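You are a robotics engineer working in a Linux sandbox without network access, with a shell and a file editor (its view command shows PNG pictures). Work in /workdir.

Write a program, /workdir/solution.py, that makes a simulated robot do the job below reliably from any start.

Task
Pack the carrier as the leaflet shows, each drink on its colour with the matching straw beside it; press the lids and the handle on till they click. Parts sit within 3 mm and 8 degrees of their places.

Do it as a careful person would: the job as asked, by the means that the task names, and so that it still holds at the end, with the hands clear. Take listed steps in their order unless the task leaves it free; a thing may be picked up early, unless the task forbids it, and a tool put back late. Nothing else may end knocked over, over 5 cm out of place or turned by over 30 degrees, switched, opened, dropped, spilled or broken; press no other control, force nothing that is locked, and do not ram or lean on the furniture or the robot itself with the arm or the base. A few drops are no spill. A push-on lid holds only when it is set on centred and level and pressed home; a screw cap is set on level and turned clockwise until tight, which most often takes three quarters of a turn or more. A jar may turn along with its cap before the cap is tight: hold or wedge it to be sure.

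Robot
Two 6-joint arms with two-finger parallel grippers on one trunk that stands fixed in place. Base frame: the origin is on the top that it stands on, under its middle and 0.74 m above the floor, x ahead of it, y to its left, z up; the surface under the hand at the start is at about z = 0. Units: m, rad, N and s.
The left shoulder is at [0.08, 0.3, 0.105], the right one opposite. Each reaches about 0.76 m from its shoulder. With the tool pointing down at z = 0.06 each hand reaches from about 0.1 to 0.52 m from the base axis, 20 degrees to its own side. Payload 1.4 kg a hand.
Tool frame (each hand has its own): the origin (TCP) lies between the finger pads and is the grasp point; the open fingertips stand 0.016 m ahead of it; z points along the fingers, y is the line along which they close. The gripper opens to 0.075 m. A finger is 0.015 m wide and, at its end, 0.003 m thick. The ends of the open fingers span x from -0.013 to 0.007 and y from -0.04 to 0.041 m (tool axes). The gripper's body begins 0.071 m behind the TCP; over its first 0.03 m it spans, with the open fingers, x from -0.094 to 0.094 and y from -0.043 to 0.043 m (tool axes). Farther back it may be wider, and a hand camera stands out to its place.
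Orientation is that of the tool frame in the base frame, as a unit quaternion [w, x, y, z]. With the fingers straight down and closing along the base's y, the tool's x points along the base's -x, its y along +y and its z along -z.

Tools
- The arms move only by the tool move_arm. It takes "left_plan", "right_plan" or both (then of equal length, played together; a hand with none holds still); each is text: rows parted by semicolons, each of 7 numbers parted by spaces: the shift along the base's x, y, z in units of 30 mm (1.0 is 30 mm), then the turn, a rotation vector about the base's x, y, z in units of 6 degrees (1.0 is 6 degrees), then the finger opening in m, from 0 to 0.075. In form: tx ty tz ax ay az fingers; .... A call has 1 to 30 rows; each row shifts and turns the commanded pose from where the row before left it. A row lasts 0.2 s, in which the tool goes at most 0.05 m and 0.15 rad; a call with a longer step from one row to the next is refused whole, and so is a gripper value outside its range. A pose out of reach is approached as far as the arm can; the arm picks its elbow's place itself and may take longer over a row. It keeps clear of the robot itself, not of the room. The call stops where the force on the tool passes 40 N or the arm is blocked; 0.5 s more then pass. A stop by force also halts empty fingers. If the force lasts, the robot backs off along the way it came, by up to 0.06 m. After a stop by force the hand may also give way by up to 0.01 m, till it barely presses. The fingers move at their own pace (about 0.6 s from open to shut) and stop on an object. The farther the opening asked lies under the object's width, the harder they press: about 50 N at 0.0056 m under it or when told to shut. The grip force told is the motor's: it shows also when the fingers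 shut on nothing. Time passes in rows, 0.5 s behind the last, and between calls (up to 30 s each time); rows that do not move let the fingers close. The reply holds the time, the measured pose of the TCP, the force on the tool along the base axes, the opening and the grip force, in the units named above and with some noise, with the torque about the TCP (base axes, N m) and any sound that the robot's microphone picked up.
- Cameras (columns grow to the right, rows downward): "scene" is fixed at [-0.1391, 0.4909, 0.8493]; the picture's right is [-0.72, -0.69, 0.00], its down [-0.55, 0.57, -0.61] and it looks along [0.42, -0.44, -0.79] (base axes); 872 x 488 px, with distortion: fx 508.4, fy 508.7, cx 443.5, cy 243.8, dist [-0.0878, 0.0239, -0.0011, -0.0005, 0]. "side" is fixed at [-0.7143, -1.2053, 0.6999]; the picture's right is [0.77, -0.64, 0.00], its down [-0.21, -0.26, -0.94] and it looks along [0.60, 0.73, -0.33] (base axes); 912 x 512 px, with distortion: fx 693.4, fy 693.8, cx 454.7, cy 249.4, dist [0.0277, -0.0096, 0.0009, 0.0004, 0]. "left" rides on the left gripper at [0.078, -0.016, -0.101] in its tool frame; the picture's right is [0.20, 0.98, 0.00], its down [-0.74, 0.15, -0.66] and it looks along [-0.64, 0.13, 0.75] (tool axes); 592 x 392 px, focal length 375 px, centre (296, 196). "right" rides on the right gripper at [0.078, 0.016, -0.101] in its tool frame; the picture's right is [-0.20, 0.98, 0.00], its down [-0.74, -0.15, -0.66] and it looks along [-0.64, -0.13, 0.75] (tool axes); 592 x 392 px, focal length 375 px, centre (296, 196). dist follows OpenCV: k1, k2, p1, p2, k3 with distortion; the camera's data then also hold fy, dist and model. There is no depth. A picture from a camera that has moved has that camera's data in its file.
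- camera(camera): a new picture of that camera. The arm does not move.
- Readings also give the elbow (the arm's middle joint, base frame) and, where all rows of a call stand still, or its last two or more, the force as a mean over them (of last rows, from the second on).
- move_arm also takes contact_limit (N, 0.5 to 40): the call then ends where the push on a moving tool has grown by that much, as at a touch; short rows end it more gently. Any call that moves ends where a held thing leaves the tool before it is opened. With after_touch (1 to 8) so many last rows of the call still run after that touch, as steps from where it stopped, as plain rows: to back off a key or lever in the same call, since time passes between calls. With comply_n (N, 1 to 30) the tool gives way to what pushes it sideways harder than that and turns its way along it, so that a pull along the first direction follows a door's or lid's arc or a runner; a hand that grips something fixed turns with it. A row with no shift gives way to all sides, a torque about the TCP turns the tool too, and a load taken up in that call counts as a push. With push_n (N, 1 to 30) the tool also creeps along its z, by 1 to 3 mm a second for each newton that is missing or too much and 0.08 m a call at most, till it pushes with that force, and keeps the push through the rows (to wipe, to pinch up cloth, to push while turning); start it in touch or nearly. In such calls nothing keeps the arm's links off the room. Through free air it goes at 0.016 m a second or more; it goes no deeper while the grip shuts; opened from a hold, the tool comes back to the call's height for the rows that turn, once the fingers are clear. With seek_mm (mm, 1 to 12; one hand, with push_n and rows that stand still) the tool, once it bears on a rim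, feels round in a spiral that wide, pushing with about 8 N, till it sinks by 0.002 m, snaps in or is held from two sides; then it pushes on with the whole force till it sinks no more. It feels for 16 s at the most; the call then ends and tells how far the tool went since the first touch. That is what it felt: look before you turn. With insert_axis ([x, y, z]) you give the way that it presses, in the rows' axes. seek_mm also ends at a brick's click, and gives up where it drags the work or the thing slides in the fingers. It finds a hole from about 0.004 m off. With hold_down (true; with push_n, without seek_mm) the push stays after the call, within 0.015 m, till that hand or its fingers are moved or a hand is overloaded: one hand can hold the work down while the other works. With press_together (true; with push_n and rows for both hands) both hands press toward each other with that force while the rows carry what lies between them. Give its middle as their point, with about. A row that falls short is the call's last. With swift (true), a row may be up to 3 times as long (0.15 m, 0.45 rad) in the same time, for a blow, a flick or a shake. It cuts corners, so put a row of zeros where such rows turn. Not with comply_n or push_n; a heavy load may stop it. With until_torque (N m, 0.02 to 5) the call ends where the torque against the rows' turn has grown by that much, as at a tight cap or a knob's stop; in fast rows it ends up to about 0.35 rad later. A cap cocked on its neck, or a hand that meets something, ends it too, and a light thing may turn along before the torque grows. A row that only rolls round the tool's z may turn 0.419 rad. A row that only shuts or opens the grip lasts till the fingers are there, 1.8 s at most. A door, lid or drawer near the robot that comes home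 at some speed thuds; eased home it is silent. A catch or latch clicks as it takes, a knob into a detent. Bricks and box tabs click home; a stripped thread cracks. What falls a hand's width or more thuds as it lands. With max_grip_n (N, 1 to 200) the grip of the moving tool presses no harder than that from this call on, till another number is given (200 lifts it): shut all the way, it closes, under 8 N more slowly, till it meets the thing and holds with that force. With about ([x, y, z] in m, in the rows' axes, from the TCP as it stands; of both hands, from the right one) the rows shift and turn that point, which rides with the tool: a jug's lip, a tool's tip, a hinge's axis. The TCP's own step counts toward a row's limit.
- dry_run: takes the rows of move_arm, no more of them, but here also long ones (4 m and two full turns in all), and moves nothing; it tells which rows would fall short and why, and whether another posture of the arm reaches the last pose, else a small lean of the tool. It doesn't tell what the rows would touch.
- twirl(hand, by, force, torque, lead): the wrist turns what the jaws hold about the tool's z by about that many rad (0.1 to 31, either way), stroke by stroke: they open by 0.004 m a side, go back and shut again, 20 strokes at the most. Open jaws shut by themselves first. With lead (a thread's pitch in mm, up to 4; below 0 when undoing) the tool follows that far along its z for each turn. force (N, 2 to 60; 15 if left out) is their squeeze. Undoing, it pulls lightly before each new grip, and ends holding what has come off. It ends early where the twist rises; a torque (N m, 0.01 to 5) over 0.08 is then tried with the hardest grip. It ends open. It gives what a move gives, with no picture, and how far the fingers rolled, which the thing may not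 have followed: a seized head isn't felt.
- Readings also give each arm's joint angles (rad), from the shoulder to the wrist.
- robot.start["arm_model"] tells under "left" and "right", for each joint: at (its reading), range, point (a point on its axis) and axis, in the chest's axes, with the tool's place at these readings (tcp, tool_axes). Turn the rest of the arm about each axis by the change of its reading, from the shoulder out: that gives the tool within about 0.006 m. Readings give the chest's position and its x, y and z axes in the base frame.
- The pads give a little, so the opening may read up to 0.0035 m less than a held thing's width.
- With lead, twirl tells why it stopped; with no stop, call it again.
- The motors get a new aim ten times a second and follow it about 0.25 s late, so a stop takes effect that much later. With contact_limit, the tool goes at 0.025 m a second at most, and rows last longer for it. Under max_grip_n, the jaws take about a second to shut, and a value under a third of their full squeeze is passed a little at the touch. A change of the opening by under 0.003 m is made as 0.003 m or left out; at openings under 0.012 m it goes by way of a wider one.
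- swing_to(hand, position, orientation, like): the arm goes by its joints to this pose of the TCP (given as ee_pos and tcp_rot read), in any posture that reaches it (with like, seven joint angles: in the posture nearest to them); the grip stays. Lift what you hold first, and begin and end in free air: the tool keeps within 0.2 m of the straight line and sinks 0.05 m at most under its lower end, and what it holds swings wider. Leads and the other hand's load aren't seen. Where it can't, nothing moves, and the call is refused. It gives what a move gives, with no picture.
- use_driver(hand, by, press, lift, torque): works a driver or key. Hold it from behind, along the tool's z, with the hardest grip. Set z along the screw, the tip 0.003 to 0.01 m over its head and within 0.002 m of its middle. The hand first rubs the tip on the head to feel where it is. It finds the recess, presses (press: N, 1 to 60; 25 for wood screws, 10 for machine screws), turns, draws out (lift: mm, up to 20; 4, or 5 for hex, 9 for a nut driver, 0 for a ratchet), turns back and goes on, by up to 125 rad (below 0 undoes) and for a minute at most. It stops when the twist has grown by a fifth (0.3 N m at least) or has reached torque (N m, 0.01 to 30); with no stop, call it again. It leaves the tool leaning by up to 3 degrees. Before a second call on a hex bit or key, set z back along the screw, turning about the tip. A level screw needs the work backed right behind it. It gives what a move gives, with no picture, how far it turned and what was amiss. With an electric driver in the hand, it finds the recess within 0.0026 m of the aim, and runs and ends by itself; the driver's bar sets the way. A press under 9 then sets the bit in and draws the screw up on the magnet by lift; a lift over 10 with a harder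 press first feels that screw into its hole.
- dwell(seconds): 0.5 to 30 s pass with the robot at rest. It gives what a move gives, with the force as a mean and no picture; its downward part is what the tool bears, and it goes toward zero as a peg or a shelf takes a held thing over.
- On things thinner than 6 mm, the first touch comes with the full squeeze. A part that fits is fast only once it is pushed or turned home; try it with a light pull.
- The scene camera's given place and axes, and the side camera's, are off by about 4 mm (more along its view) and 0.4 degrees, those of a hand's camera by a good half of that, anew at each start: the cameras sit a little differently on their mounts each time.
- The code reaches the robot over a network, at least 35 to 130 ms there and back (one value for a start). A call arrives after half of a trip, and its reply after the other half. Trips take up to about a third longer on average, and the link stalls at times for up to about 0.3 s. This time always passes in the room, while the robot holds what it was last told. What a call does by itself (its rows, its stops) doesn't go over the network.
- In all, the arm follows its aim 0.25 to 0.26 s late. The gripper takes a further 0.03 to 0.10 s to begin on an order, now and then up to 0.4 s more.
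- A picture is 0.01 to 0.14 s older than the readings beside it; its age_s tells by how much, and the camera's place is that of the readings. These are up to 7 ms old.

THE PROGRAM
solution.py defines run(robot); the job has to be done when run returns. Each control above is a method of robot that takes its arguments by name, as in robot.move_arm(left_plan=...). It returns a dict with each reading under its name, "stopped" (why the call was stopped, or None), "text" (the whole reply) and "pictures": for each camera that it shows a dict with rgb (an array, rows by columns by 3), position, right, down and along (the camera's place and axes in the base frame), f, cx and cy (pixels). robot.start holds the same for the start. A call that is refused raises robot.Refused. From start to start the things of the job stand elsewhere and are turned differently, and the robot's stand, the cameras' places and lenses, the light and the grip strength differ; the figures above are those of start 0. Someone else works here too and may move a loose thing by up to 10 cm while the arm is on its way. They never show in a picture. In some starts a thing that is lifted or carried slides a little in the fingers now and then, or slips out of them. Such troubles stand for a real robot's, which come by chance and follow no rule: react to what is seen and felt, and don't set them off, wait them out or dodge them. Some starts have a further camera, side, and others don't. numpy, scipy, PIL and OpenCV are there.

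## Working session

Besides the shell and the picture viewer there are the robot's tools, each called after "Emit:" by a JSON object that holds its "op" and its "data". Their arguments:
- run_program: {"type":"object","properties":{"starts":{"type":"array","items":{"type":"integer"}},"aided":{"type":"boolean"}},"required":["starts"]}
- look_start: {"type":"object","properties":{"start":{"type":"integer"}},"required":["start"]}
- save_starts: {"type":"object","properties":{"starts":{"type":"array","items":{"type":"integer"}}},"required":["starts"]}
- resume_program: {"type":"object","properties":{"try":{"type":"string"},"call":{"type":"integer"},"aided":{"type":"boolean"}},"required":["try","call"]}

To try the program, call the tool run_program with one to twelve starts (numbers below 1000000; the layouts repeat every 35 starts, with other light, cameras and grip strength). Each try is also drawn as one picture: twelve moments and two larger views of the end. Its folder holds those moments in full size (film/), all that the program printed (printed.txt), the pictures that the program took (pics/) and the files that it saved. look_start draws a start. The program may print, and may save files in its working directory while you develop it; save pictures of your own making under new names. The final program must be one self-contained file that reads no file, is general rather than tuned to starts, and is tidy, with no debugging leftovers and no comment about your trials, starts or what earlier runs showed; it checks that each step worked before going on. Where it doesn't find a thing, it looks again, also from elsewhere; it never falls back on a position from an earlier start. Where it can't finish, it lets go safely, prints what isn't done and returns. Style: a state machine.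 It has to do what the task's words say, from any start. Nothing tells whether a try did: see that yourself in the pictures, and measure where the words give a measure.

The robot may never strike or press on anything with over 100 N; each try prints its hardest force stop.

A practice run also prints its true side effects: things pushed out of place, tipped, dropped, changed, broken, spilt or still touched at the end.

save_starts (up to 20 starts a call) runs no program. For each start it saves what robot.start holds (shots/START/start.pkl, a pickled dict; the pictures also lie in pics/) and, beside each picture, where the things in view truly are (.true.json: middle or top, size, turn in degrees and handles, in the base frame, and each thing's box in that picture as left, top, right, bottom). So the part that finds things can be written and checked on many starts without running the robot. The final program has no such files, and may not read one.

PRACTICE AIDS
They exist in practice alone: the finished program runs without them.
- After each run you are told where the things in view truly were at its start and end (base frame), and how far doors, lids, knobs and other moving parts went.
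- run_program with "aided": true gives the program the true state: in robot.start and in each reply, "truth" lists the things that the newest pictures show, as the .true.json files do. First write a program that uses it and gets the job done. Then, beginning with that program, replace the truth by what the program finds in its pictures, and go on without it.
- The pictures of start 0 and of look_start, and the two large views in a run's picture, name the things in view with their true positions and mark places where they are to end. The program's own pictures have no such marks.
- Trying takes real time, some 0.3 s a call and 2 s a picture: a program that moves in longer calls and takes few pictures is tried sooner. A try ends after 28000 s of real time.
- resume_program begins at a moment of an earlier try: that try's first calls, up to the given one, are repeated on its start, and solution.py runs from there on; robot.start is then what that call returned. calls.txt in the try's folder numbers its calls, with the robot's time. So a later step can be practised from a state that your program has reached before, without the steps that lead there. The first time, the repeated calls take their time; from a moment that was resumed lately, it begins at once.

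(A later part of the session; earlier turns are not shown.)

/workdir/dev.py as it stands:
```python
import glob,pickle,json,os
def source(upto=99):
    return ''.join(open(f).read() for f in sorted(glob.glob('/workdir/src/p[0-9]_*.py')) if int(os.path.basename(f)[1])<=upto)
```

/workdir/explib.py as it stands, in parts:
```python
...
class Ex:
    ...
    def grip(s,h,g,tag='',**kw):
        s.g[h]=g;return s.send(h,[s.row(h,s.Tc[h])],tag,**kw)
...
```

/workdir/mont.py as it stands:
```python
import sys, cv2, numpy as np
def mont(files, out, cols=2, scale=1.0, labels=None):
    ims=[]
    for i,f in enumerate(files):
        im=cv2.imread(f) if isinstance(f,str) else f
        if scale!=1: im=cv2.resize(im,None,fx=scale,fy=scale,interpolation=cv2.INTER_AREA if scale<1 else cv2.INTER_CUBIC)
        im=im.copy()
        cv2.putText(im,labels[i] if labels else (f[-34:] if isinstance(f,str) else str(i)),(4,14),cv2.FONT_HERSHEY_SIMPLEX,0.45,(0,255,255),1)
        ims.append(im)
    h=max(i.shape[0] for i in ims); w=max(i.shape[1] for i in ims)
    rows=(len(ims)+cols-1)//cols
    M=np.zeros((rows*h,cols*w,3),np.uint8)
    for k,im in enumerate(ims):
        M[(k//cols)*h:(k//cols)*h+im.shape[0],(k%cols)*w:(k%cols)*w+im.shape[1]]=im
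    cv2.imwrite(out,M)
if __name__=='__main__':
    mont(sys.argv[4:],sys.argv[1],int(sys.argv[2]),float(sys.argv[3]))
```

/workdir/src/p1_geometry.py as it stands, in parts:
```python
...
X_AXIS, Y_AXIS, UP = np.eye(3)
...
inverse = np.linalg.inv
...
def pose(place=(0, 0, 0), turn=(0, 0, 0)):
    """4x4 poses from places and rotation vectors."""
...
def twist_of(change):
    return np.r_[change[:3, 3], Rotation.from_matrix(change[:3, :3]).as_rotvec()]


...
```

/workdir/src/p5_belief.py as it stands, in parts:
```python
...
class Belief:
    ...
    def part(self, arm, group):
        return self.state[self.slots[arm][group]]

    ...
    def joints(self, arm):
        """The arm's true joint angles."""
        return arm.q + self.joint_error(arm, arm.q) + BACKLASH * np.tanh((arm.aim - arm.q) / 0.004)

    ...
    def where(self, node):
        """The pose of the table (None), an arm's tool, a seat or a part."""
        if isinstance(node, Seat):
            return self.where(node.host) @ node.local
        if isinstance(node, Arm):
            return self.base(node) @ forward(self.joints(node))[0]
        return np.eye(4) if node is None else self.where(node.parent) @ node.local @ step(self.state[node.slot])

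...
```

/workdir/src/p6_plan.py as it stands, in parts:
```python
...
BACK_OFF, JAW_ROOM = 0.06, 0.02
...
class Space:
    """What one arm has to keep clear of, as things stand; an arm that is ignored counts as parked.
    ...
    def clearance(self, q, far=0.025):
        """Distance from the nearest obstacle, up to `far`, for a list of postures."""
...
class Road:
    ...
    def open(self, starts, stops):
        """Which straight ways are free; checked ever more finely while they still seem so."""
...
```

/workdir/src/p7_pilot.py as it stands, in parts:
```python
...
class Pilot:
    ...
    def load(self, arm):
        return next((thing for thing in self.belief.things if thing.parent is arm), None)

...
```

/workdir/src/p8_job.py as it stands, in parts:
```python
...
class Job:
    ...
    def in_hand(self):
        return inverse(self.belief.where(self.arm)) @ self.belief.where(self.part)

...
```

View /workdir/view/m139b.png

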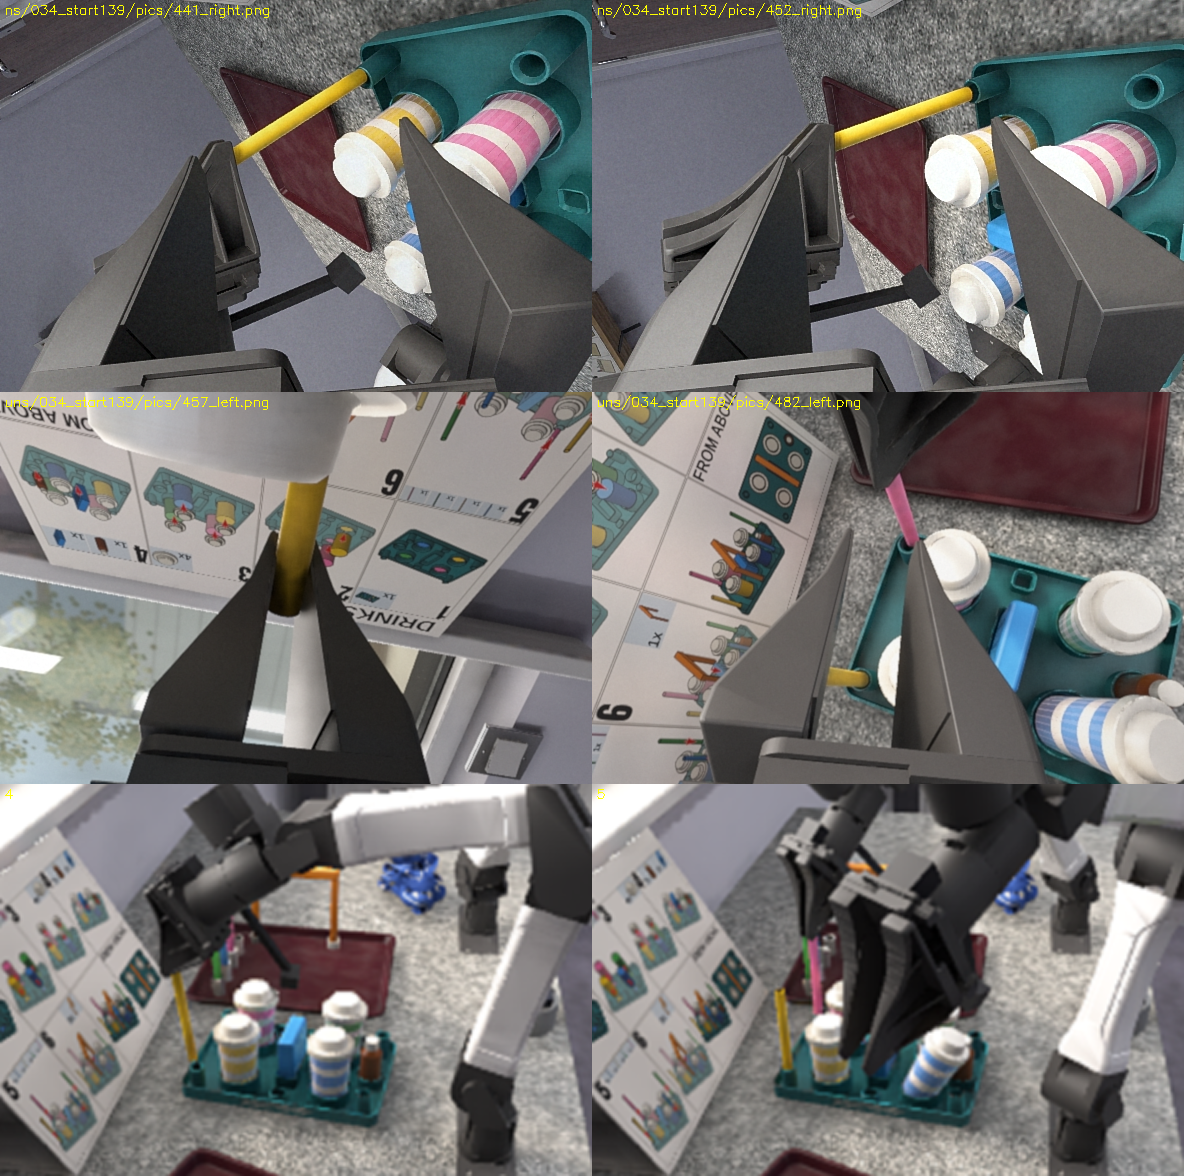

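```bash
cd /workdir && cat src/p6_plan.py
```

```text
# ---------------------------------------------------------------- planning

LEAFLET_FOOT, LEAFLET_LEAN, BACK_WALL = 0.515, 30 * DEG, 0.70
TALLEST = 0.16
STRAIGHTEST_ELBOW = 0.44
CAMERA_KEEP_OFF, WRIST_KEEP_OFF = 0.078, 0.025      # from the axes of the upper arm and of the base
JOINT_WEIGHTS = np.array([0.35, 0.35, 0.35, 0.2, 0.2, 0.12])
BACK_OFF, JAW_ROOM = 0.06, 0.02
HOVER = 0.014       # over a seat's rim at the end of a carry
PARKED = {"left": np.array([55, -20, 95, 45, 0, 0]) * DEG, "right": np.array([-55, -20, 95, 45, 0, 0]) * DEG}


def room_gap(points):
    """Distance from the leaflet, which leans behind the work, and from the wall."""
    x, z = points[..., 0], points[..., 2]
    return np.minimum((LEAFLET_FOOT - x) * np.cos(LEAFLET_LEAN) + z * np.sin(LEAFLET_LEAN), BACK_WALL - x)


def spheres(centres, radii):
    """Points on the skin of spheres."""
    ways = unit(BALL.skin[::3])
    return (centres[:, None] + np.reshape(radii, (-1, 1, 1)) * ways).reshape(-1, 3)


class Space:
    """What one arm has to keep clear of, as things stand; an arm that is ignored counts as parked.
    On its ways it also keeps over `floor`, and leaves room for the held part to droop."""

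    def __init__(self, belief, arm, opening, held=None, ignore=(), floor=0.0, droop=0.0, ground=TRAY * MM):
        self.belief, self.arm, self.floor = belief, arm, floor
        self.base = belief.base(arm)
        self.limits = arm.limits + belief.part(arm, OFFSET)
        self.limits[0, 2] = STRAIGHTEST_ELBOW
        self.bodies = hand_bodies(arm.side, opening)
        self.held = None if held is None else inverse(belief.where(arm)) @ belief.where(held)
        self.max_tilt = held.kind.max_tilt if held else np.pi
        if held:
            self.bodies += [(solid, self.held) for solid in held.kind.solids]
            self.bodies += [(held.kind.solids[0], self.held @ pose(-droop * UP))] * (droop > 0)
        corners = [apply(local, solid.corners[::len(solid.corners) // 30 + 1]) for solid, local in self.bodies]
        self.corners = np.vstack(corners)
        self.table = np.repeat([0.02 if solid in PALMS[arm.side] else ground for solid, _ in self.bodies], [len(part) for part in corners])
        large = [spheres(np.linspace((0, 0, 0), (0, 0, 0.6), 25), 0.04), spheres(np.linspace(arm.base - 0.08 * UP, arm.base + 0.04 * UP, 4), 0.063)]
        small = [apply(where, solid.skin) for solid, where in belief.empty_stands]
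        for thing in belief.known():
            if thing is not held and thing.parent is not arm:
                solids = thing.kind.stand * thing.in_stand if thing in ignore else thing.solids
                small += [apply(belief.where(thing), solid.skin) for solid in solids]
        for other in belief.arms:
            if other is not arm:
                q = PARKED[other.side] if other in ignore else belief.joints(other)
                large.append(spheres(apply(belief.base(other), link_spheres(q)), LINK_RADII + 0.02))
                large += [apply(belief.base(other) @ forward(q)[0] @ where, solid.skin + 0.02 * unit(solid.skin - solid.middle))
                          for solid, where in hand_bodies(other.side, other.opening)]
        small, large = np.vstack([np.zeros((1, 3)), *small]), np.vstack(large)
        points = np.vstack([small[thinned(small, 7 * MM)], large[thinned(large, 20 * MM)]])
        self.obstacles = cKDTree(points[points[:, 2] > 0.012])

    def joints(self, tools):
        return backward(inverse(self.base) @ tools)

    def tools(self, q):
        return self.base @ forward(q)[0]

    def play(self, q):
        """Distance from the nearest joint limit; negative out of reach."""
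        return np.nan_to_num(np.minimum(q - self.limits[0], self.limits[1] - q).min(-1), nan=-1.0)

    def height(self, q):
        """The height of the lowest point of the hand and its load."""
        return apply(self.tools(q), self.corners)[..., 2].min(-1)

    def own_gap(self, q):
        """Distance from the postures in which the robot falls short: the hand's camera at the upper arm, or the wrist over the base."""
        tools, _, places = forward(self.belief.readings(self.arm, q))
        shoulder, elbow, swivel = places[:, 1], places[:, 2], places[:, 4]
        camera = norm(np.linspace(shoulder, elbow, 14, axis=1) - apply(tools, self.arm.mount[None, :3, 3]), axis=2).min(1)
        return np.minimum(camera - CAMERA_KEEP_OFF, (swivel * unit(shoulder)).sum(1) - WRIST_KEEP_OFF)

    def clearance(self, q, far=0.025):
        """Distance from the nearest obstacle, up to `far`, for a list of postures."""
        if len(q) > 200:
            return np.concatenate([self.clearance(q[k:k + 200], far) for k in range(0, len(q), 200)])
        tools, links = self.tools(q), apply(self.base, link_spheres(q))[:, 7:]
        gaps = self.obstacles.query(links, distance_upper_bound=LINK_RADII.max() + far)[0]
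        result = (np.minimum(np.minimum(gaps, room_gap(links)), links[..., 2]) - LINK_RADII[7:]).min(1, initial=far)
        corners = apply(tools, self.corners)
        result = np.min([result, self.own_gap(q), np.minimum(corners[..., 2] - self.table, room_gap(corners)).min(1)], axis=0)
        for solid, local in self.bodies:
            where = tools @ local
            middles = cKDTree(apply(where, solid.middle[None])[:, 0])
            pairs = middles.sparse_distance_matrix(self.obstacles, solid.radius + far, output_type="ndarray")
            rows = pairs["i"]
            points = np.einsum("ni,nij->nj", self.obstacles.data[pairs["j"]] - where[rows, :3, 3], where[rows, :3, :3])
            near = (np.abs(points - solid.middle) < np.ptp(solid.corners, axis=0) / 2 + far).all(1)
            np.minimum.at(result, rows[near], solid.gap(points[near]))
        return result

    def effort(self, tools, least=2.5 * MM):
        """The cost of passing through poses (..., stage, 4, 4); infinite where one is out of reach or too tight."""
        q = self.joints(tools)
        play = self.play(q).min(-1)
        usable = play > 0.05
        gap = np.full(play.shape, -1.0)
        if usable.any():
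            gap[usable] = self.clearance(q[usable].reshape(-1, 6), 0.016).reshape(usable.sum(), -1).min(1)
        strain = np.nan_to_num(0.3 * q[..., 0, 4] ** 2 + 0.08 * q[..., 0, 5] ** 2 + 2 * (0.9 - q[..., 2].min(-1)).clip(0) ** 2)
        return np.where(gap > least, 3 * (1 - gap / 0.016).clip(0) ** 2 + 2 * (1 - play / 0.2).clip(0) ** 2 + strain, np.inf)

    def levelled(self, q):
        """The postures, changed where need be so that a part that is held upright isn't tilted too far."""
        if self.held is None or (self.belief.where(self.arm) @ self.held)[2, 2] < np.cos(self.max_tilt + 20 * DEG):
            return q
        parts = self.tools(q) @ self.held
        excess = (np.arccos(parts[:, 2, 2].clip(-1, 1)) - 0.6 * self.max_tilt).clip(0)
        parts[:, :3, :3] = pose(turn=unit(np.cross(parts[:, :3, 2], UP)) * excess[:, None])[:, :3, :3] @ parts[:, :3, :3]
        return self.joints(parts @ inverse(self.held))

    def route(self, start, goal):
        """Via points from one posture to another, with as wide a margin as can be found; None if there is no way."""
        if self.play(goal) < 0 or self.clearance(goal[None])[0] < 0:
            return None
        for margin, rounds in ((0.022, 4), (0.014, 5), (0.008, 8)):
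            via = Road(self, np.array([start, goal]), margin).search(rounds)
            if via is not None:
                return via
        return None

    def viewpoints(self, targets, weights, distances, shuns=None):
        """Postures from which the camera sees much of the weighted target points, best first."""
        count, weights = 12000, weights / weights.sum()
        aims = targets[RANDOM.choice(len(targets), count, p=weights)]
        height, bearing = RANDOM.uniform(20 * DEG, 88 * DEG, count), RANDOM.uniform(0, 2 * np.pi, count)
        along = -np.c_[np.cos(height) * np.cos(bearing), np.cos(height) * np.sin(bearing), np.sin(height)]
        right = unit(np.cross(along, RANDOM.normal(size=(count, 3))))
        cameras = frame(right, np.cross(along, right), along, aims - along * RANDOM.uniform(*distances, (count, 1))) @ about(X_AXIS, -12 * DEG)
        q = self.joints(cameras @ inverse(self.arm.mount))
        usable = np.nonzero((self.play(q) > 0.1) & (np.abs(q[:, 4]) < 1.0) & (np.abs(q[:, 0]) < 1.7))[0]
        usable = usable[self.height(q[usable]) > self.floor + 0.02][:600]
        if not len(usable):
            return []
        usable = usable[self.clearance(q[usable]) > 0.024]
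        q, cameras = q[usable], cameras[usable]
        seen = apply(inverse(cameras), targets)
        across, down = np.moveaxis(seen[..., :2] / seen[..., 2:].clip(0.01), -1, 0)
        framed = (np.abs(across) < 0.7) & (down > -0.45) & ((down < -0.17) | (np.abs(across) < 0.2) & (down < 0.3))
        framed &= norm(seen, axis=2) < 1.3 * distances[1]
        worth = 1 / (1 + norm((q - self.belief.joints(self.arm)) * JOINT_WEIGHTS, axis=1))
        if shuns is not None:
            worth *= 0.3 + norm(np.cross(unit(targets.mean(0) - cameras[:, :3, 3]), shuns), axis=1) ** 2
        best = np.argsort(-(framed @ weights) * worth)[:25]
        bodies = self.belief.bodies([self.arm])
        shown = np.array([(framed[k] & ~hidden(targets + 0.02 * unit(cameras[k, :3, 3] - targets), bodies, 0.0, eye=cameras[k, :3, 3])) @ weights
                          for k in best])
        return [(shown[k] * worth[best[k]], q[best[k]]) for k in np.argsort(-shown * worth[best]) if shown[k] > 0]


def joint_distance(a, b):
    return norm((a - b) * JOINT_WEIGHTS, axis=-1)


class Road:
    """The search for a way between two postures: a tree grows from each end, mostly upward, until the two can be joined.
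    The margin shrinks near an end that is itself tighter."""

    def __init__(self, space, ends, margin):
        self.space, self.ends, self.margin = space, ends, margin
        self.end_tools, self.end_gaps, self.end_heights = space.tools(ends), space.clearance(ends), space.height(ends)
        self.least_upright = -1.0
        if space.held is not None:
            tilt = np.arccos((self.end_tools @ space.held)[:, 2, 2].clip(-1, 1)).max()
            self.least_upright = np.cos(min(np.pi, max(space.max_tilt, tilt + 3 * DEG)))

    def free(self, q):
        tools = self.space.tools(q)
        away = norm(tools[:, None, :3, 3] - self.end_tools[:, :3, 3], axis=2) + 0.05 * norm(q[:, None] - self.ends, axis=2)
        needed = np.minimum(self.margin, (self.end_gaps - 2 * MM + 5 * self.margin * away).min(1))
        upright = self.space.held is None or (tools @ self.space.held)[:, 2, 2] >= self.least_upright
        high = self.space.height(q) >= np.minimum(self.space.floor, (self.end_heights - 3 * MM + 0.4 * away).min(1))
        return upright & high & (self.space.clearance(q, self.margin) >= needed)

    def open(self, starts, stops):
        """Which straight ways are free; checked ever more finely while they still seem so."""
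        result, pieces = np.ones(len(starts), bool), joint_distance(starts, stops) / 0.009
        for count in 2 ** np.arange(1, 9):
            rows = np.nonzero(result & (pieces > count / 2))[0]
            if len(rows):
                q = starts[rows, None] + (np.arange(1, count, 2) / count)[:, None] * (stops - starts)[rows, None]
                result[rows] = self.free(q.reshape(-1, 6)).reshape(len(rows), -1).all(1)
        return result

    def grow(self, paths, aim):
        """Adds paths that go one step farther than those there are."""
        parents = [paths[k] for k in RANDOM.integers(len(paths), size=150) * (RANDOM.random(150) < 0.8)]
        tips = np.array([path[-1] for path in parents])
        size, lift, share = RANDOM.random((3, len(tips), 1))
        q = tips + size * (RANDOM.normal(size=tips.shape) * 0.03 / JOINT_WEIGHTS - 0.6 * lift * np.eye(6)[1] + share ** 3 * (aim - tips))
        q = self.space.levelled(q)
        rows = np.nonzero(self.space.play(q) > min(0.04, self.space.play(self.ends).min()))[0]
        rows = rows[self.free(q[rows])][:40] if len(rows) else rows
        paths += [np.vstack([parents[k], q[k]]) for k in rows[self.open(tips[rows], q[rows])]]

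    def search(self, rounds):
        trees, tried = [[end[None]] for end in self.ends], np.zeros((1, 1), bool)
        for _ in range(rounds):
            out, back = (np.array([path[-1] for path in paths]) for paths in trees)
            costs = [np.array([(joint_distance(path[1:], path[:-1]) + 0.02).sum() for path in paths]) for paths in trees]
            totals = np.add.outer(*costs) + joint_distance(out[:, None], back)
            tried = np.pad(tried, [(0, len(out) - tried.shape[0]), (0, len(back) - tried.shape[1])])
            order = np.argsort(totals, axis=None)
            order = order[~tried.flat[order]]
            order = order[np.unique((np.linspace(0, 1, 120) ** 2 * (len(order) - 1)).astype(int))] if len(order) else order
            for first in range(0, len(order), 15):
                a, b = np.unravel_index(order[first:first + 15], totals.shape)
                tried[a, b] = True
                for k in np.nonzero(self.open(out[a], back[b]))[0]:
                    return self.shortened(np.vstack([trees[0][a[k]], trees[1][b[k]][::-1]]))
            for paths, aim in zip(trees, self.ends[::-1]):
                self.grow(paths, aim)
        return None

    def shortened(self, path):
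        """The via points that can't be left out."""
        via, here = [], 0
        while here < len(path) - 1:
            ahead = path[here + 2:]
            here += 1 + np.nonzero(np.r_[True, self.open(np.broadcast_to(path[here], ahead.shape), ahead)])[0][-1]
            via.append(path[here])
        return np.array(via)


def holds(kind, shallow):
    """All ways to hold a part: (tool pose in the part, grip, cost). Shallow ones keep the fingertips off the table under a fallen part."""
    result = []
    signs, backs = (1,) if kind.round else (1, -1), (0, 5, 8, 11, 13.5) if shallow else (0,)
    for grip, sign, angle, back in itertools.product(kind.grips, signs, np.arange(-180, 180, 7.5) * DEG, backs):
        y = sign * grip.axis
        z = -UP if abs(y[2]) < 0.5 else X_AXIS
        tool = frame(np.cross(y, z), y, z, np.multiply(grip.point, MM)) @ about(Y_AXIS, -angle) @ pose(-back * MM * UP)
        gaps = (solid.gap(apply(inverse(tool @ where), kind.skin)).min() for solid, where in hand_bodies("left", jaw_room(grip)))
        if tool[2, 2] < 0.2 and min(gaps) > 0.5 * MM:
            lean = np.arccos(-tool[2, 2])
            result.append((tool, grip, grip.cost + 0.4 * back + (lean / kind.easy_lean) ** 2 * (2 if tool[2, 0] > 0 else 1)))
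    return result


def jaw_room(grip):
    """The opening with which the fingers go round a part."""
    return min(OPEN, grip.width * MM + JAW_ROOM)


def spins(kind):
    return about(UP, np.arange(0, 360, 15 if kind.round else 180) * DEG)


def lift_height(thing):
    return 0.02 + thing.kind.droop + (thing.kind.depth if thing.kind.stand or isinstance(thing.parent, Thing) else 0.005)


def pick_stages(tools, lift):
    """The poses that a hand passes through to take a part at the tool poses given."""
    return np.stack([tools, tools @ pose(-BACK_OFF * UP), tools @ pose(-BACK_OFF / 2 * UP), pose(lift * UP) @ tools], -3)


@dataclass
class Plan:
    """Who takes a part, how (the tool's pose in the part's frame) and where to. With no grip, the shut fingers only press on it."""
    arm: Arm
    hold: np.ndarray
    grip: Grip
    goal: Seat

    @property
    def opening(self):
        return jaw_room(self.grip) if self.grip else 0.0


def best_push(belief, thing, seat, whim=0.0):
    """The most upright way to set the shut fingertips on top of a part; None if there is none."""
    tip, near, far = np.array(FINGER_CUTS[0][:3]) * MM
    leans = np.arange(-40, 41, 5) * DEG
    edges = np.outer(np.where(leans > 0, near, far), X_AXIS) + tip * UP
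    tools = pose(thing.kind.crown * UP) @ about(UP, np.arange(0, 360, 10) * DEG)[:, None] @ about(Y_AXIS, np.pi - leans) @ pose(-edges)
    stages = pose(np.outer([0, BACK_OFF / 2], UP)) @ (belief.where(thing) @ tools)[:, :, None]
    costs = np.array([Space(belief, arm, 0.0, ignore=[thing, *belief.arms]).effort(stages) for arm in belief.arms])
    costs += (leans / (20 * DEG)) ** 2 + whim * RANDOM.random(costs.shape)
    k, *tool = np.unravel_index(costs.argmin(), costs.shape)
    return Plan(belief.arms[k], tools[tuple(tool)], None, seat) if np.isfinite(costs.min()) else None


def free_spots(belief, thing):
    """Poses in which a part could stand on a tray, among the places that other parts have left."""
    places = np.array([other.home.local[:3, 3] for other in belief.things if other.home and not other.kind.stand]).reshape(-1, 3)
    first, second = np.nonzero(np.triu(norm(places[:, None] - places, axis=2) < 0.14))
    places = (places[first] + places[second]) / 2
    if not len(places):
        return np.zeros((0, 4, 4))
    turns = about(UP, np.arange(0, 180, 180 if thing.kind.round else 15) * DEG)
    spots = (pose(places[thinned(places, 0.02)])[:, None] @ turns).reshape(-1, 4, 4)
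    on_tray = cKDTree(places[:, :2]).query(apply(spots, thing.kind.foot)[..., :2])[0].max(1) < 0.034
    others = Space(belief, belief.arms[0], OPEN, ignore=[thing, *belief.arms]).obstacles
    return spots[on_tray & (others.query(apply(spots, thing.kind.skin))[0].min(1) > 0.02)]


def best_plan(belief, thing, seat, whim=0.0):
    """The best way to bring a part to its seat, or to a spot from which a better grip can; None if there is none.
    `whim` varies the choice."""
    kind = thing.kind
    choices = [(arm, *hold) for arm in belief.arms for hold in holds(kind, belief.lies(thing))]
    tools, dislike = (np.array([choice[column] for choice in choices]) for column in (1, 3))
    dislike = dislike + whim * RANDOM.random(len(choices))

    def efforts(poses, wanted, lift, room, ground=TRAY * MM):
        result = np.full((len(choices), len(poses)), np.inf)
        for arm, grip in itertools.product(belief.arms, kind.grips):
            rows = wanted & [choice[0] is arm and choice[2] is grip for choice in choices]
            if rows.any():
                space = Space(belief, arm, min(OPEN, grip.width * MM + room), ignore=[thing, *belief.arms], ground=ground)
                result[rows] = space.effort(pick_stages(poses @ tools[rows, None], lift))
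        return result

    everyone = np.ones(len(choices), bool)
    turns = spins(kind) if kind.round else np.eye(4)[None]
    lowest = apply(belief.where(thing), kind.skin)[:, 2].min()
    picks = efforts(belief.where(thing) @ turns, everyone, lift_height(thing), JAW_ROOM, lowest.clip(-TRAY * MM, TRAY * MM))
    takes = dislike + picks.min(1)
    puts = efforts(belief.where(seat) @ spins(kind), everyone, kind.depth + kind.droop + HOVER, JAW_ROOM / 2).min(1)
    totals, goals = (takes + puts)[:, None], [seat]
    detour, pardon = (30, 0) if kind.stand else (1.5, 0.7)     # a part that needs a stand is set down only if it must be
    spots = free_spots(belief, thing) if totals.min() > detour + 1 and thing.parent is None else []
    if len(spots):
        relays = efforts((spots[:, None] @ spins(kind)).reshape(-1, 4, 4), np.isfinite(takes) | np.isfinite(puts), lift_height(thing), JAW_ROOM)
        relays = relays.reshape(len(choices), len(spots), -1).min(2)
        totals = np.c_[totals, detour + (takes - pardon * dislike)[:, None] + relays + ((dislike + puts)[:, None] + relays).min(0)]
        goals += [Seat(None, spot, FLAT_DEPTH) for spot in spots]
    if not np.isfinite(totals).any():
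        return None
    row, column = np.unravel_index(totals.argmin(), totals.shape)
    return Plan(choices[row][0], turns[picks[row].argmin()] @ tools[row], choices[row][2], goals[column])
```

```bash
cd /workdir && cat > an73.py <<'EOF'
# clearance of the release stages with the in-hand pose at each INSERT; attempts per straw plan
from rp import *
import re,collections
rows=[]
for run in sorted(glob.glob('runs/02[4-9]_*')):
    for f in sorted(glob.glob(run+'/st/*_RELEASE.pkl')):
        try: job=load(f)['job']
        except Exception as e: continue
        b,arm=job.belief,job.arm
        if not job.plan.grip or job.part.parent is not arm: continue
        sp=Space(b,arm,arm.opening+JAW_ROOM*0.6,ignore=[job.part])
        tools=b.where(arm)@pose(-np.linspace(0,BACK_OFF,7)[:,None]*UP);q=sp.joints(tools);q=q[np.isfinite(q).all(1)]
        g=sp.clearance(q)*1e3
        piv=twist_of(inverse(inverse(job.plan.hold))@job.in_hand())
        up=inverse(b.where(arm))[:3,:3]@b.where(job.part)[:3,2]; up0=inverse(job.plan.hold)[:3,2]
        lean=np.degrees(np.arctan2(-job.plan.hold[2,0],-job.plan.hold[2,2]))
        rows.append((job.part.kind.name,g.min(),np.degrees(np.arccos(min(1,up@up0))),job.entries,lean,job.plan.grip.point[2],f[5:],job.part.name,arm.side,g))
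pickle.dump(rows,open('f1.pkl','wb'))
for k in sorted(set(r[0] for r in rows)):
    R=[r for r in rows if r[0]==k];g=np.array([r[1] for r in R]);p=np.array([r[2] for r in R])
    print(k,len(R),'gap pct',np.percentile(g,[0,1,5,25,50]),'pivot',np.percentile(p,[50,95,99,100]),'entries',collections.Counter(r[3] for r in R))
for r in sorted(rows,key=lambda r:r[1])[:14]: print('%s gap %.1f pivot %.1f entries %d lean %.0f z %s'%r[:6],*r[6:])
S=collections.defaultdict(list)
for r in rows:
    if r[0]=='straw':S[(r[5],round(r[4]))].append(r[3])
for k in sorted(S):print(k,len(S[k]),collections.Counter(S[k]))
EOF
OMP_NUM_THREADS=1 timeout 560 python an73.py
```

```text
bottle 56 gap pct [-0.2  2.5  6.4  9.2 11. ] pivot [0.7 1.6 2.  2.2] entries Counter({1: 56})
drink 224 gap pct [11.3 14.1 15.5 18.2 22.1] pivot [0.4 0.8 1.8 2.3] entries Counter({1: 222, 2: 2})
handle 58 gap pct [18.9 20.5 23.6 25.  25. ] pivot [0.6 2.4 3.3 3.4] entries Counter({1: 49, 2: 8, 3: 1})
ice pack 56 gap pct [5.2 5.3 5.9 7.8 8.9] pivot [0.3 1.2 1.7 2.2] entries Counter({1: 56})
lid 225 gap pct [3.5 3.6 4.  4.8 5.3] pivot [0.5 1.3 1.9 6.5] entries Counter({1: 192, 2: 26, 4: 4, 3: 3})
straw 226 gap pct [ 5.8  7.7  9.3 14.2 17.2] pivot [ 0.8  3.   9.4 14.8] entries Counter({1: 197, 2: 25, 3: 3, 4: 1})
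bottle gap -0.2 pivot 1.1 entries 1 lean -0 z 43 024_start67/st/0270_RELEASE.pkl bottle left [-0.2  3.6  7.5 10.4 12.  13.7 16.6]
lid gap 3.5 pivot 0.6 entries 2 lean 22 z 28 029_start124/st/0294_RELEASE.pkl lid 1 right [ 3.5 12.  19.9 25.  25.  25.  25. ]
lid gap 3.6 pivot 0.3 entries 1 lean 22 z 28 027_start97/st/0196_RELEASE.pkl lid 4 right [ 3.6 13.5 20.8 25.  25.  25.  25. ]
lid gap 3.6 pivot 0.2 entries 1 lean 22 z 28 028_start113/st/0215_RELEASE.pkl lid 4 right [ 3.6 12.9 20.2 25.  25.  25.  25. ]
lid gap 3.7 pivot 0.5 entries 1 lean 15 z 28 028_start94/st/0188_RELEASE.pkl lid 4 left [ 3.7 12.  21.2 25.  25.  25.  25. ]
lid gap 3.7 pivot 1.6 entries 2 lean 30 z 28 028_start105/st/0200_RELEASE.pkl lid 2 right [ 3.7 12.  18.8 25.  25.  25.  25. ]
lid gap 3.8 pivot 0.1 entries 1 lean 15 z 28 028_start110/st/0149_RELEASE.pkl lid 1 left [ 3.8 12.4 21.2 25.  25.  25.  25. ]
lid gap 3.8 pivot 1.1 entries 1 lean 22 z 28 029_start124/st/0184_RELEASE.pkl lid 2 left [ 3.8 11.6 20.2 25.  25.  25.  25. ]
lid gap 3.8 pivot 0.2 entries 1 lean 15 z 28 024_start63/st/0194_RELEASE.pkl lid 3 left [ 3.8 11.6 21.  25.  25.  25.  25. ]
lid gap 3.9 pivot 6.5 entries 2 lean 15 z 28 026_start80/st/0242_RELEASE.pkl lid 3 left [ 3.9 12.5 21.8 25.  25.  25.  25. ]
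lid gap 3.9 pivot 0.7 entries 3 lean 15 z 28 027_start94/st/0226_RELEASE.pkl lid 4 left [ 3.9 13.7 21.9 25.  25.  25.  25. ]
lid gap 4.0 pivot 0.3 entries 1 lean 15 z 28 028_start108/st/0273_RELEASE.pkl lid 1 left [ 4.  12.8 21.8 25.  25.  25.  25. ]
lid gap 4.0 pivot 0.7 entries 1 lean 22 z 28 026_start92/st/0218_RELEASE.pkl lid 2 left [ 4.  11.7 20.7 25.  25.  25.  25. ]
lid gap 4.0 pivot 0.8 entries 1 lean 15 z 28 027_start100/st/0196_RELEASE.pkl lid 3 right [ 4.  13.5 20.9 25.  25.  25.  25. ]
(70, -15) 7 Counter({1: 7})
(85, 15) 3 Counter({1: 3})
(85, 22) 6 Counter({1: 6})
(85, 30) 2 Counter({1: 2})
(85, 38) 2 Counter({1: 2})
(85, 45) 3 Counter({1: 3})
(100, 15) 18 Counter({1: 17, 3: 1})
(100, 22) 17 Counter({1: 15, 2: 2})
(100, 30) 9 Counter({1: 8, 2: 1})
(100, 38) 1 Counter({1: 1})
(100, 45) 9 Counter({1: 7, 2: 2})
(115, 15) 1 Counter({2: 1})
(115, 22) 8 Counter({1: 6, 2: 1, 3: 1})
(115, 30) 10 Counter({1: 9, 2: 1})
(115, 38) 33 Counter({1: 29, 2: 4})
(115, 45) 18 Counter({1: 14, 2: 4})
(115, 53) 9 Counter({1: 8, 2: 1})
(115, 60) 2 Counter({1: 1, 2: 1})
(135, 22) 12 Counter({1: 11, 2: 1})
(135, 30) 9 Counter({1: 8, 2: 1})
(135, 38) 10 Counter({1: 7, 2: 2, 4: 1})
(135, 45) 23 Counter({1: 20, 2: 3})
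(135, 53) 14 Counter({1: 13, 3: 1})
```

View /workdir/runs/034_start146/film.png

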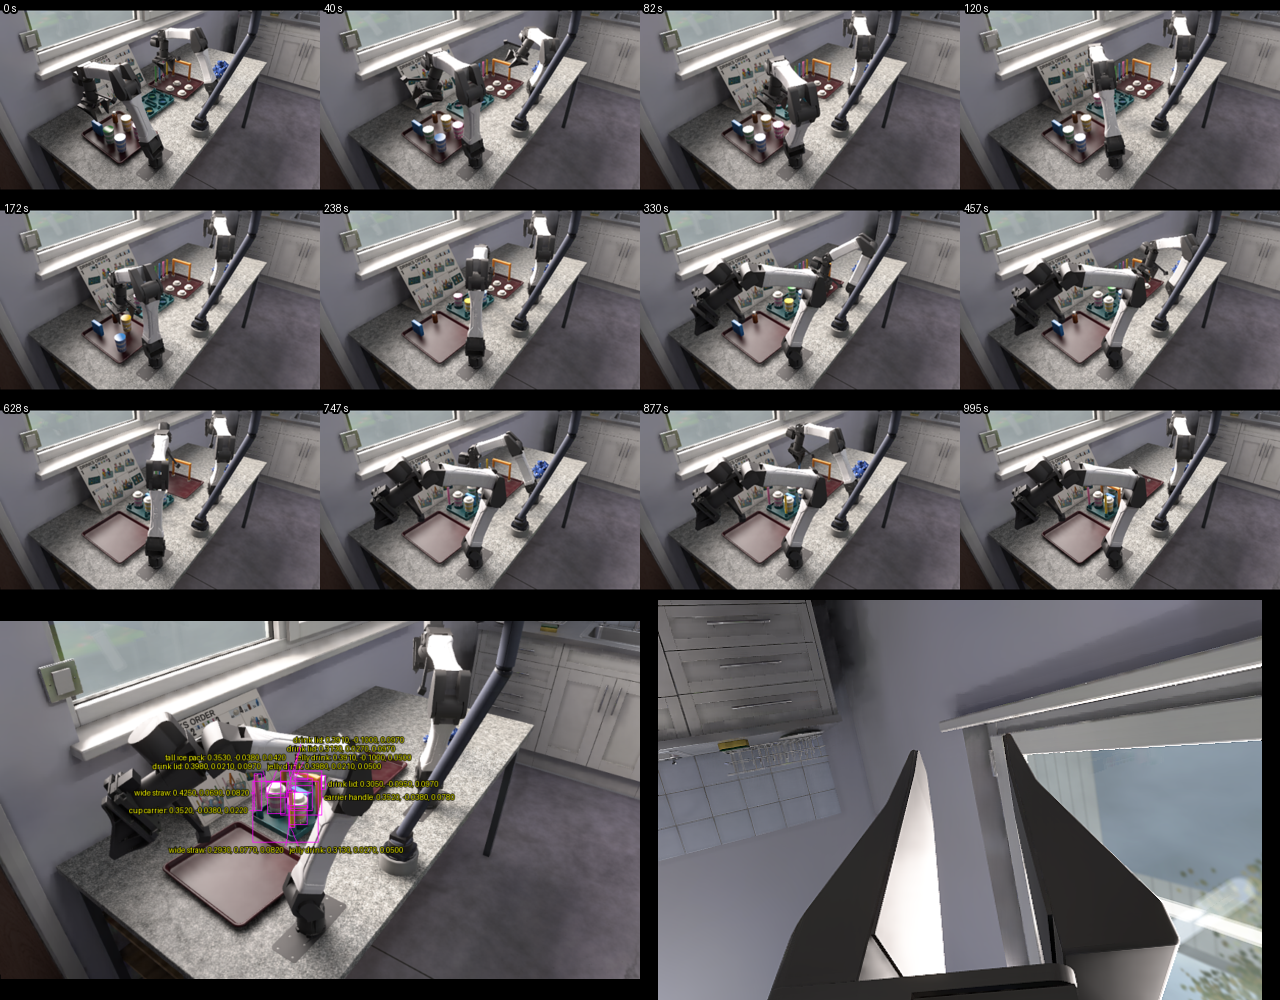

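```bash
cd /workdir && P=runs/034_start146/pics; ls $P | grep png | tr '\n' ' ' | sed 's/.png//g' | cut -c1-1100; echo; awk '$2>240 && $2<560' runs/034_start146/calls.txt | awk '{printf "%s:%s%s ", $1,$2,($4=="camera"?"c":"")}'; ls -d runs/*start{6,41,76,111}
```

```text
000_left 000_right 000_scene 000_side 007_right 011_left 013_right 016_left 018_right 021_right 024_right 026_right 032_left 034_left 037_left 046_right 051_left 054_left 056_left 060_left 064_left 066_left 079_left 083_left 086_left 089_left 091_left 097_left 102_left 104_left 111_left 115_left 118_left 120_left 123_left 126_left 130_left 132_left 139_left 142_left 147_left 149_left 151_left 157_left 160_left 163_left 169_left 173_left 179_right 181_right 183_right 195_right 199_right 201_right 216_right 227_right 230_right 233_right 235_right 241_right 243_right 245_right 251_right 254_right 257_right 259_right 274_right 276_right 278_right 289_right 293_right 295_right 301_right 311_right 314_right 316_right 318_right 329_right 332_right 334_right 336_right 348_right 352_right 354_right 356_right 361_right 364_right 366_right 373_right 383_right 386_right 388_right 390_right 395_right 399_right 401_right 407_right 416_right 420_left 423_left 425_left 432_left 436_left 438_left 447_left 450_left 454_left 456_left 458_left 466_left 471_left 473_left 477_right 484_left 487_left 493_r

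144:245.7 145:246.8 146:249.7 147:252.5 148:252.7c 149:255.0 150:255.1c 151:257.5 152:257.6c 153:258.7 154:259.5 155:260.3 156:261.1 157:262.0 158:262.8 159:263.6 160:264.4 161:266.3 162:268.3 163:268.4c 164:270.8 165:274.6 166:275.8 167:275.9c 168:278.9 169:279.0c 170:280.2 171:281.0 172:281.9 173:282.7 174:283.5 175:284.3 176:285.2 177:286.0 178:286.8 179:287.6 180:288.5 181:289.3 182:291.3 183:291.4c 184:293.0 185:294.2 186:295.5 187:296.7 188:297.9 189:299.1 190:300.4 191:301.4 192:304.3 193:304.4c 194:306.1 195:309.9 196:310.0c 197:312.5 198:312.6c 199:314.9 200:315.1c 201:316.3 202:317.1 203:320.1 204:321.4 205:322.7 206:322.8c 207:325.2 208:325.4c 209:327.7 210:327.8c 211:329.8 212:330.8 213:333.9 214:338.7 215:338.8c 216:340.6 217:345.6 218:345.7c 219:348.2 220:348.3c 221:350.6 222:350.7c 223:352.1 224:353.1 225:356.2 226:357.4 227:358.3 228:359.1 229:359.9 230:360.8 231:361.8 232:362.6 233:363.5 234:364.9 235:366.7 236:366.8c 237:369.4 238:369.5c 239:372.1 240:372.2c 241:373.3 242:374.1 243:374.9 244:375.8 245:376.7 246:377.5 247:378.4 248:379.2 249:381.2 250:383.2 251:383.3c 252:387.1 253:390.5 254:390.6c 255:392.9 256:393.0c 257:394.2 258:395.1 259:395.9 260:396.7 261:398.7 262:398.9c 263:400.5 264:401.7 265:402.9 266:404.1 267:405.4 268:407.4 269:408.2 270:411.0 271:411.1c 272:412.7 273:416.7 274:416.8c 275:419.1 276:419.2c 277:421.7 278:421.8c 279:423.2 280:424.0 281:424.8 282:425.7 283:426.5 284:427.5 285:428.5 286:431.6 287:436.0 288:436.1c 289:437.8 290:442.1 291:442.2c 292:444.5 293:444.6c 294:446.9 295:447.1c 296:448.4 297:449.2 298:450.1 299:450.9 300:451.9 301:452.8 302:453.8 303:456.8 304:459.0 305:464.0 306:464.1c 307:465.7 308:470.7 309:472.6 310:472.8c 311:475.1 312:475.2c 313:477.4 314:477.6c 315:478.6 316:480.4 317:482.4 318:482.6c 319:486.9 320:488.1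 321:488.2c 322:490.0 323:490.1c 324:491.6 325:492.4 326:493.2 327:494.0 328:494.9 329:496.9 330:497.0c 331:498.9 332:500.1 333:501.3 334:502.6 335:503.8 336:505.4 337:506.4 338:509.2 339:509.4c 340:512.4 341:515.4 342:515.5c 343:517.8 344:518.0c 345:520.2 346:520.3c 347:521.4 348:522.2 349:524.2 350:526.3 351:526.4c 352:528.1 353:531.5 354:533.4 355:533.5c 356:535.2 357:535.3c 358:536.6 359:537.4 360:538.2 361:540.3 362:540.4c 363:542.0 364:543.2 365:544.5 366:545.7 367:546.9 368:548.7 369:549.8 370:552.6 371:552.7c 372:558.3 373:559.3 runs/019_start41
runs/020_start6
runs/025_start76
runs/028_start111
```

```bash
cd /workdir && P=runs/034_start146/pics; L="179 181 183 195 199 201 216 227 230 233 235 241 243 245 251 254 257 259 274 276 278 289 293 295 301 311 314 316 318 329 332 334 336 348 352 354 356"; for n in $L; do echo -n "$n "; cat $P/${n}_right.json | tr -d '\n '| sed 's/"right.*"along/"along/' | cut -c1-72; done; python mont.py view/m146.png 5 0.5 $(for n in 179 181 183 195 199 201 216 227 230 233 235 241 243 245 251 254 257 259 274 276 314 316 318 329 332 334 336 348 352 354; do ls $P/${n}_*.png; done)
```

```text
179 {"position":[0.2345,-0.2738,0.1451],"along":[0.8632,0.1195,-0.4905],"f":
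181 {"position":[0.247,-0.272,0.1167],"along":[0.8643,0.1198,-0.4885],"f":37
183 {"position":[0.2543,-0.2688,0.0969],"along":[0.8566,0.124,-0.5008],"f":3
195 {"position":[0.2601,-0.2713,0.1168],"along":[0.8492,0.1279,-0.5123],"f":
199 {"position":[0.3208,-0.0349,0.193],"along":[0.6943,0.5053,-0.5125],"f":3
201 {"position":[0.3173,-0.0389,0.1882],"along":[0.7086,0.5129,-0.4845],"f":
216 {"position":[0.314,-0.0419,0.1867],"along":[0.6997,0.5106,-0.4997],"f":3
227 {"position":[0.2949,-0.0605,0.2381],"along":[0.6808,0.4965,-0.5386],"f":
230 {"position":[0.1423,-0.2494,0.1556],"along":[0.8061,-0.0918,-0.5847],"f"
233 {"position":[0.1491,-0.2489,0.1256],"along":[0.8029,-0.1016,-0.5873],"f"
235 {"position":[0.151,-0.2494,0.1014],"along":[0.7885,-0.1061,-0.6059],"f":
241 {"position":[0.1405,-0.2491,0.1542],"along":[0.7963,-0.1021,-0.5963],"f"
243 {"position":[0.1506,-0.2535,0.1268],"along":[0.8002,-0.1074,-0.59],"f":3
245 {"position":[0.1491,-0.254,0.1083],"along":[0.7766,-0.0981,-0.6222],"f":
251 {"position":[0.26,-0.183,0.3385],"along":[0.0086,-0.263,-0.9647],"f":374
254 {"position":[0.1497,-0.2865,0.1542],"along":[0.7989,0.0975,-0.5934],"f":
257 {"position":[0.1561,-0.285,0.1251],"along":[0.7933,0.1019,-0.6003],"f":3
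259 {"position":[0.157,-0.2844,0.1038],"along":[0.775,0.1035,-0.6234],"f":37
274 {"position":[0.1458,-0.2583,0.1609],"along":[0.8166,-0.0905,-0.57],"f":3
276 {"position":[0.1534,-0.2564,0.132],"along":[0.8184,-0.0924,-0.5672],"f":
278 {"position":[0.1592,-0.2558,0.1063],"along":[0.8127,-0.0946,-0.5749],"f"
289 {"position":[0.1599,-0.2543,0.1204],"along":[0.8323,-0.1112,-0.5431],"f"
293 {"position":[0.2744,-0.0707,0.2047],"along":[0.3491,0.7579,-0.551],"f":3
295 {"position":[0.2726,-0.0727,0.1937],"along":[0.3569,0.7672,-0.5331],"f":
301 {"position":[0.2816,-0.0686,0.1874],"along":[0.3006,0.796,-0.5254],"f":3
311 {"position":[0.2805,-0.0904,0.2394],"along":[0.2859,0.7887,-0.5442],"f":
314 {"position":[0.1459,-0.3374,0.1611],"along":[0.8091,-0.0935,-0.5802],"f"
316 {"position":[0.1535,-0.3361,0.1315],"along":[0.8029,-0.0968,-0.5883],"f"
318 {"position":[0.1566,-0.3361,0.1067],"along":[0.7903,-0.1173,-0.6015],"f"
329 {"position":[0.1769,-0.4193,0.3156],"along":[0.4367,0.2601,-0.8612],"f":
332 {"position":[0.1578,-0.3354,0.1605],"along":[0.8028,-0.0965,-0.5883],"f"
334 {"position":[0.1641,-0.3351,0.1309],"along":[0.8049,-0.1005,-0.5849],"f"
336 {"position":[0.1691,-0.3361,0.1039],"along":[0.7958,-0.1218,-0.5931],"f"
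348 {"position":[0.2819,-0.2699,0.3304],"along":[-0.1442,-0.448,-0.8823],"f"
352 {"position":[0.1732,-0.3351,0.1642],"along":[0.8202,-0.1084,-0.5617],"f"
354 {"position":[0.1766,-0.3352,0.1322],"along":[0.8062,-0.1033,-0.5826],"f"
356 {"position":[0.1834,-0.3353,0.1044],"along":[0.8055,-0.108,-0.5827],"f":
```

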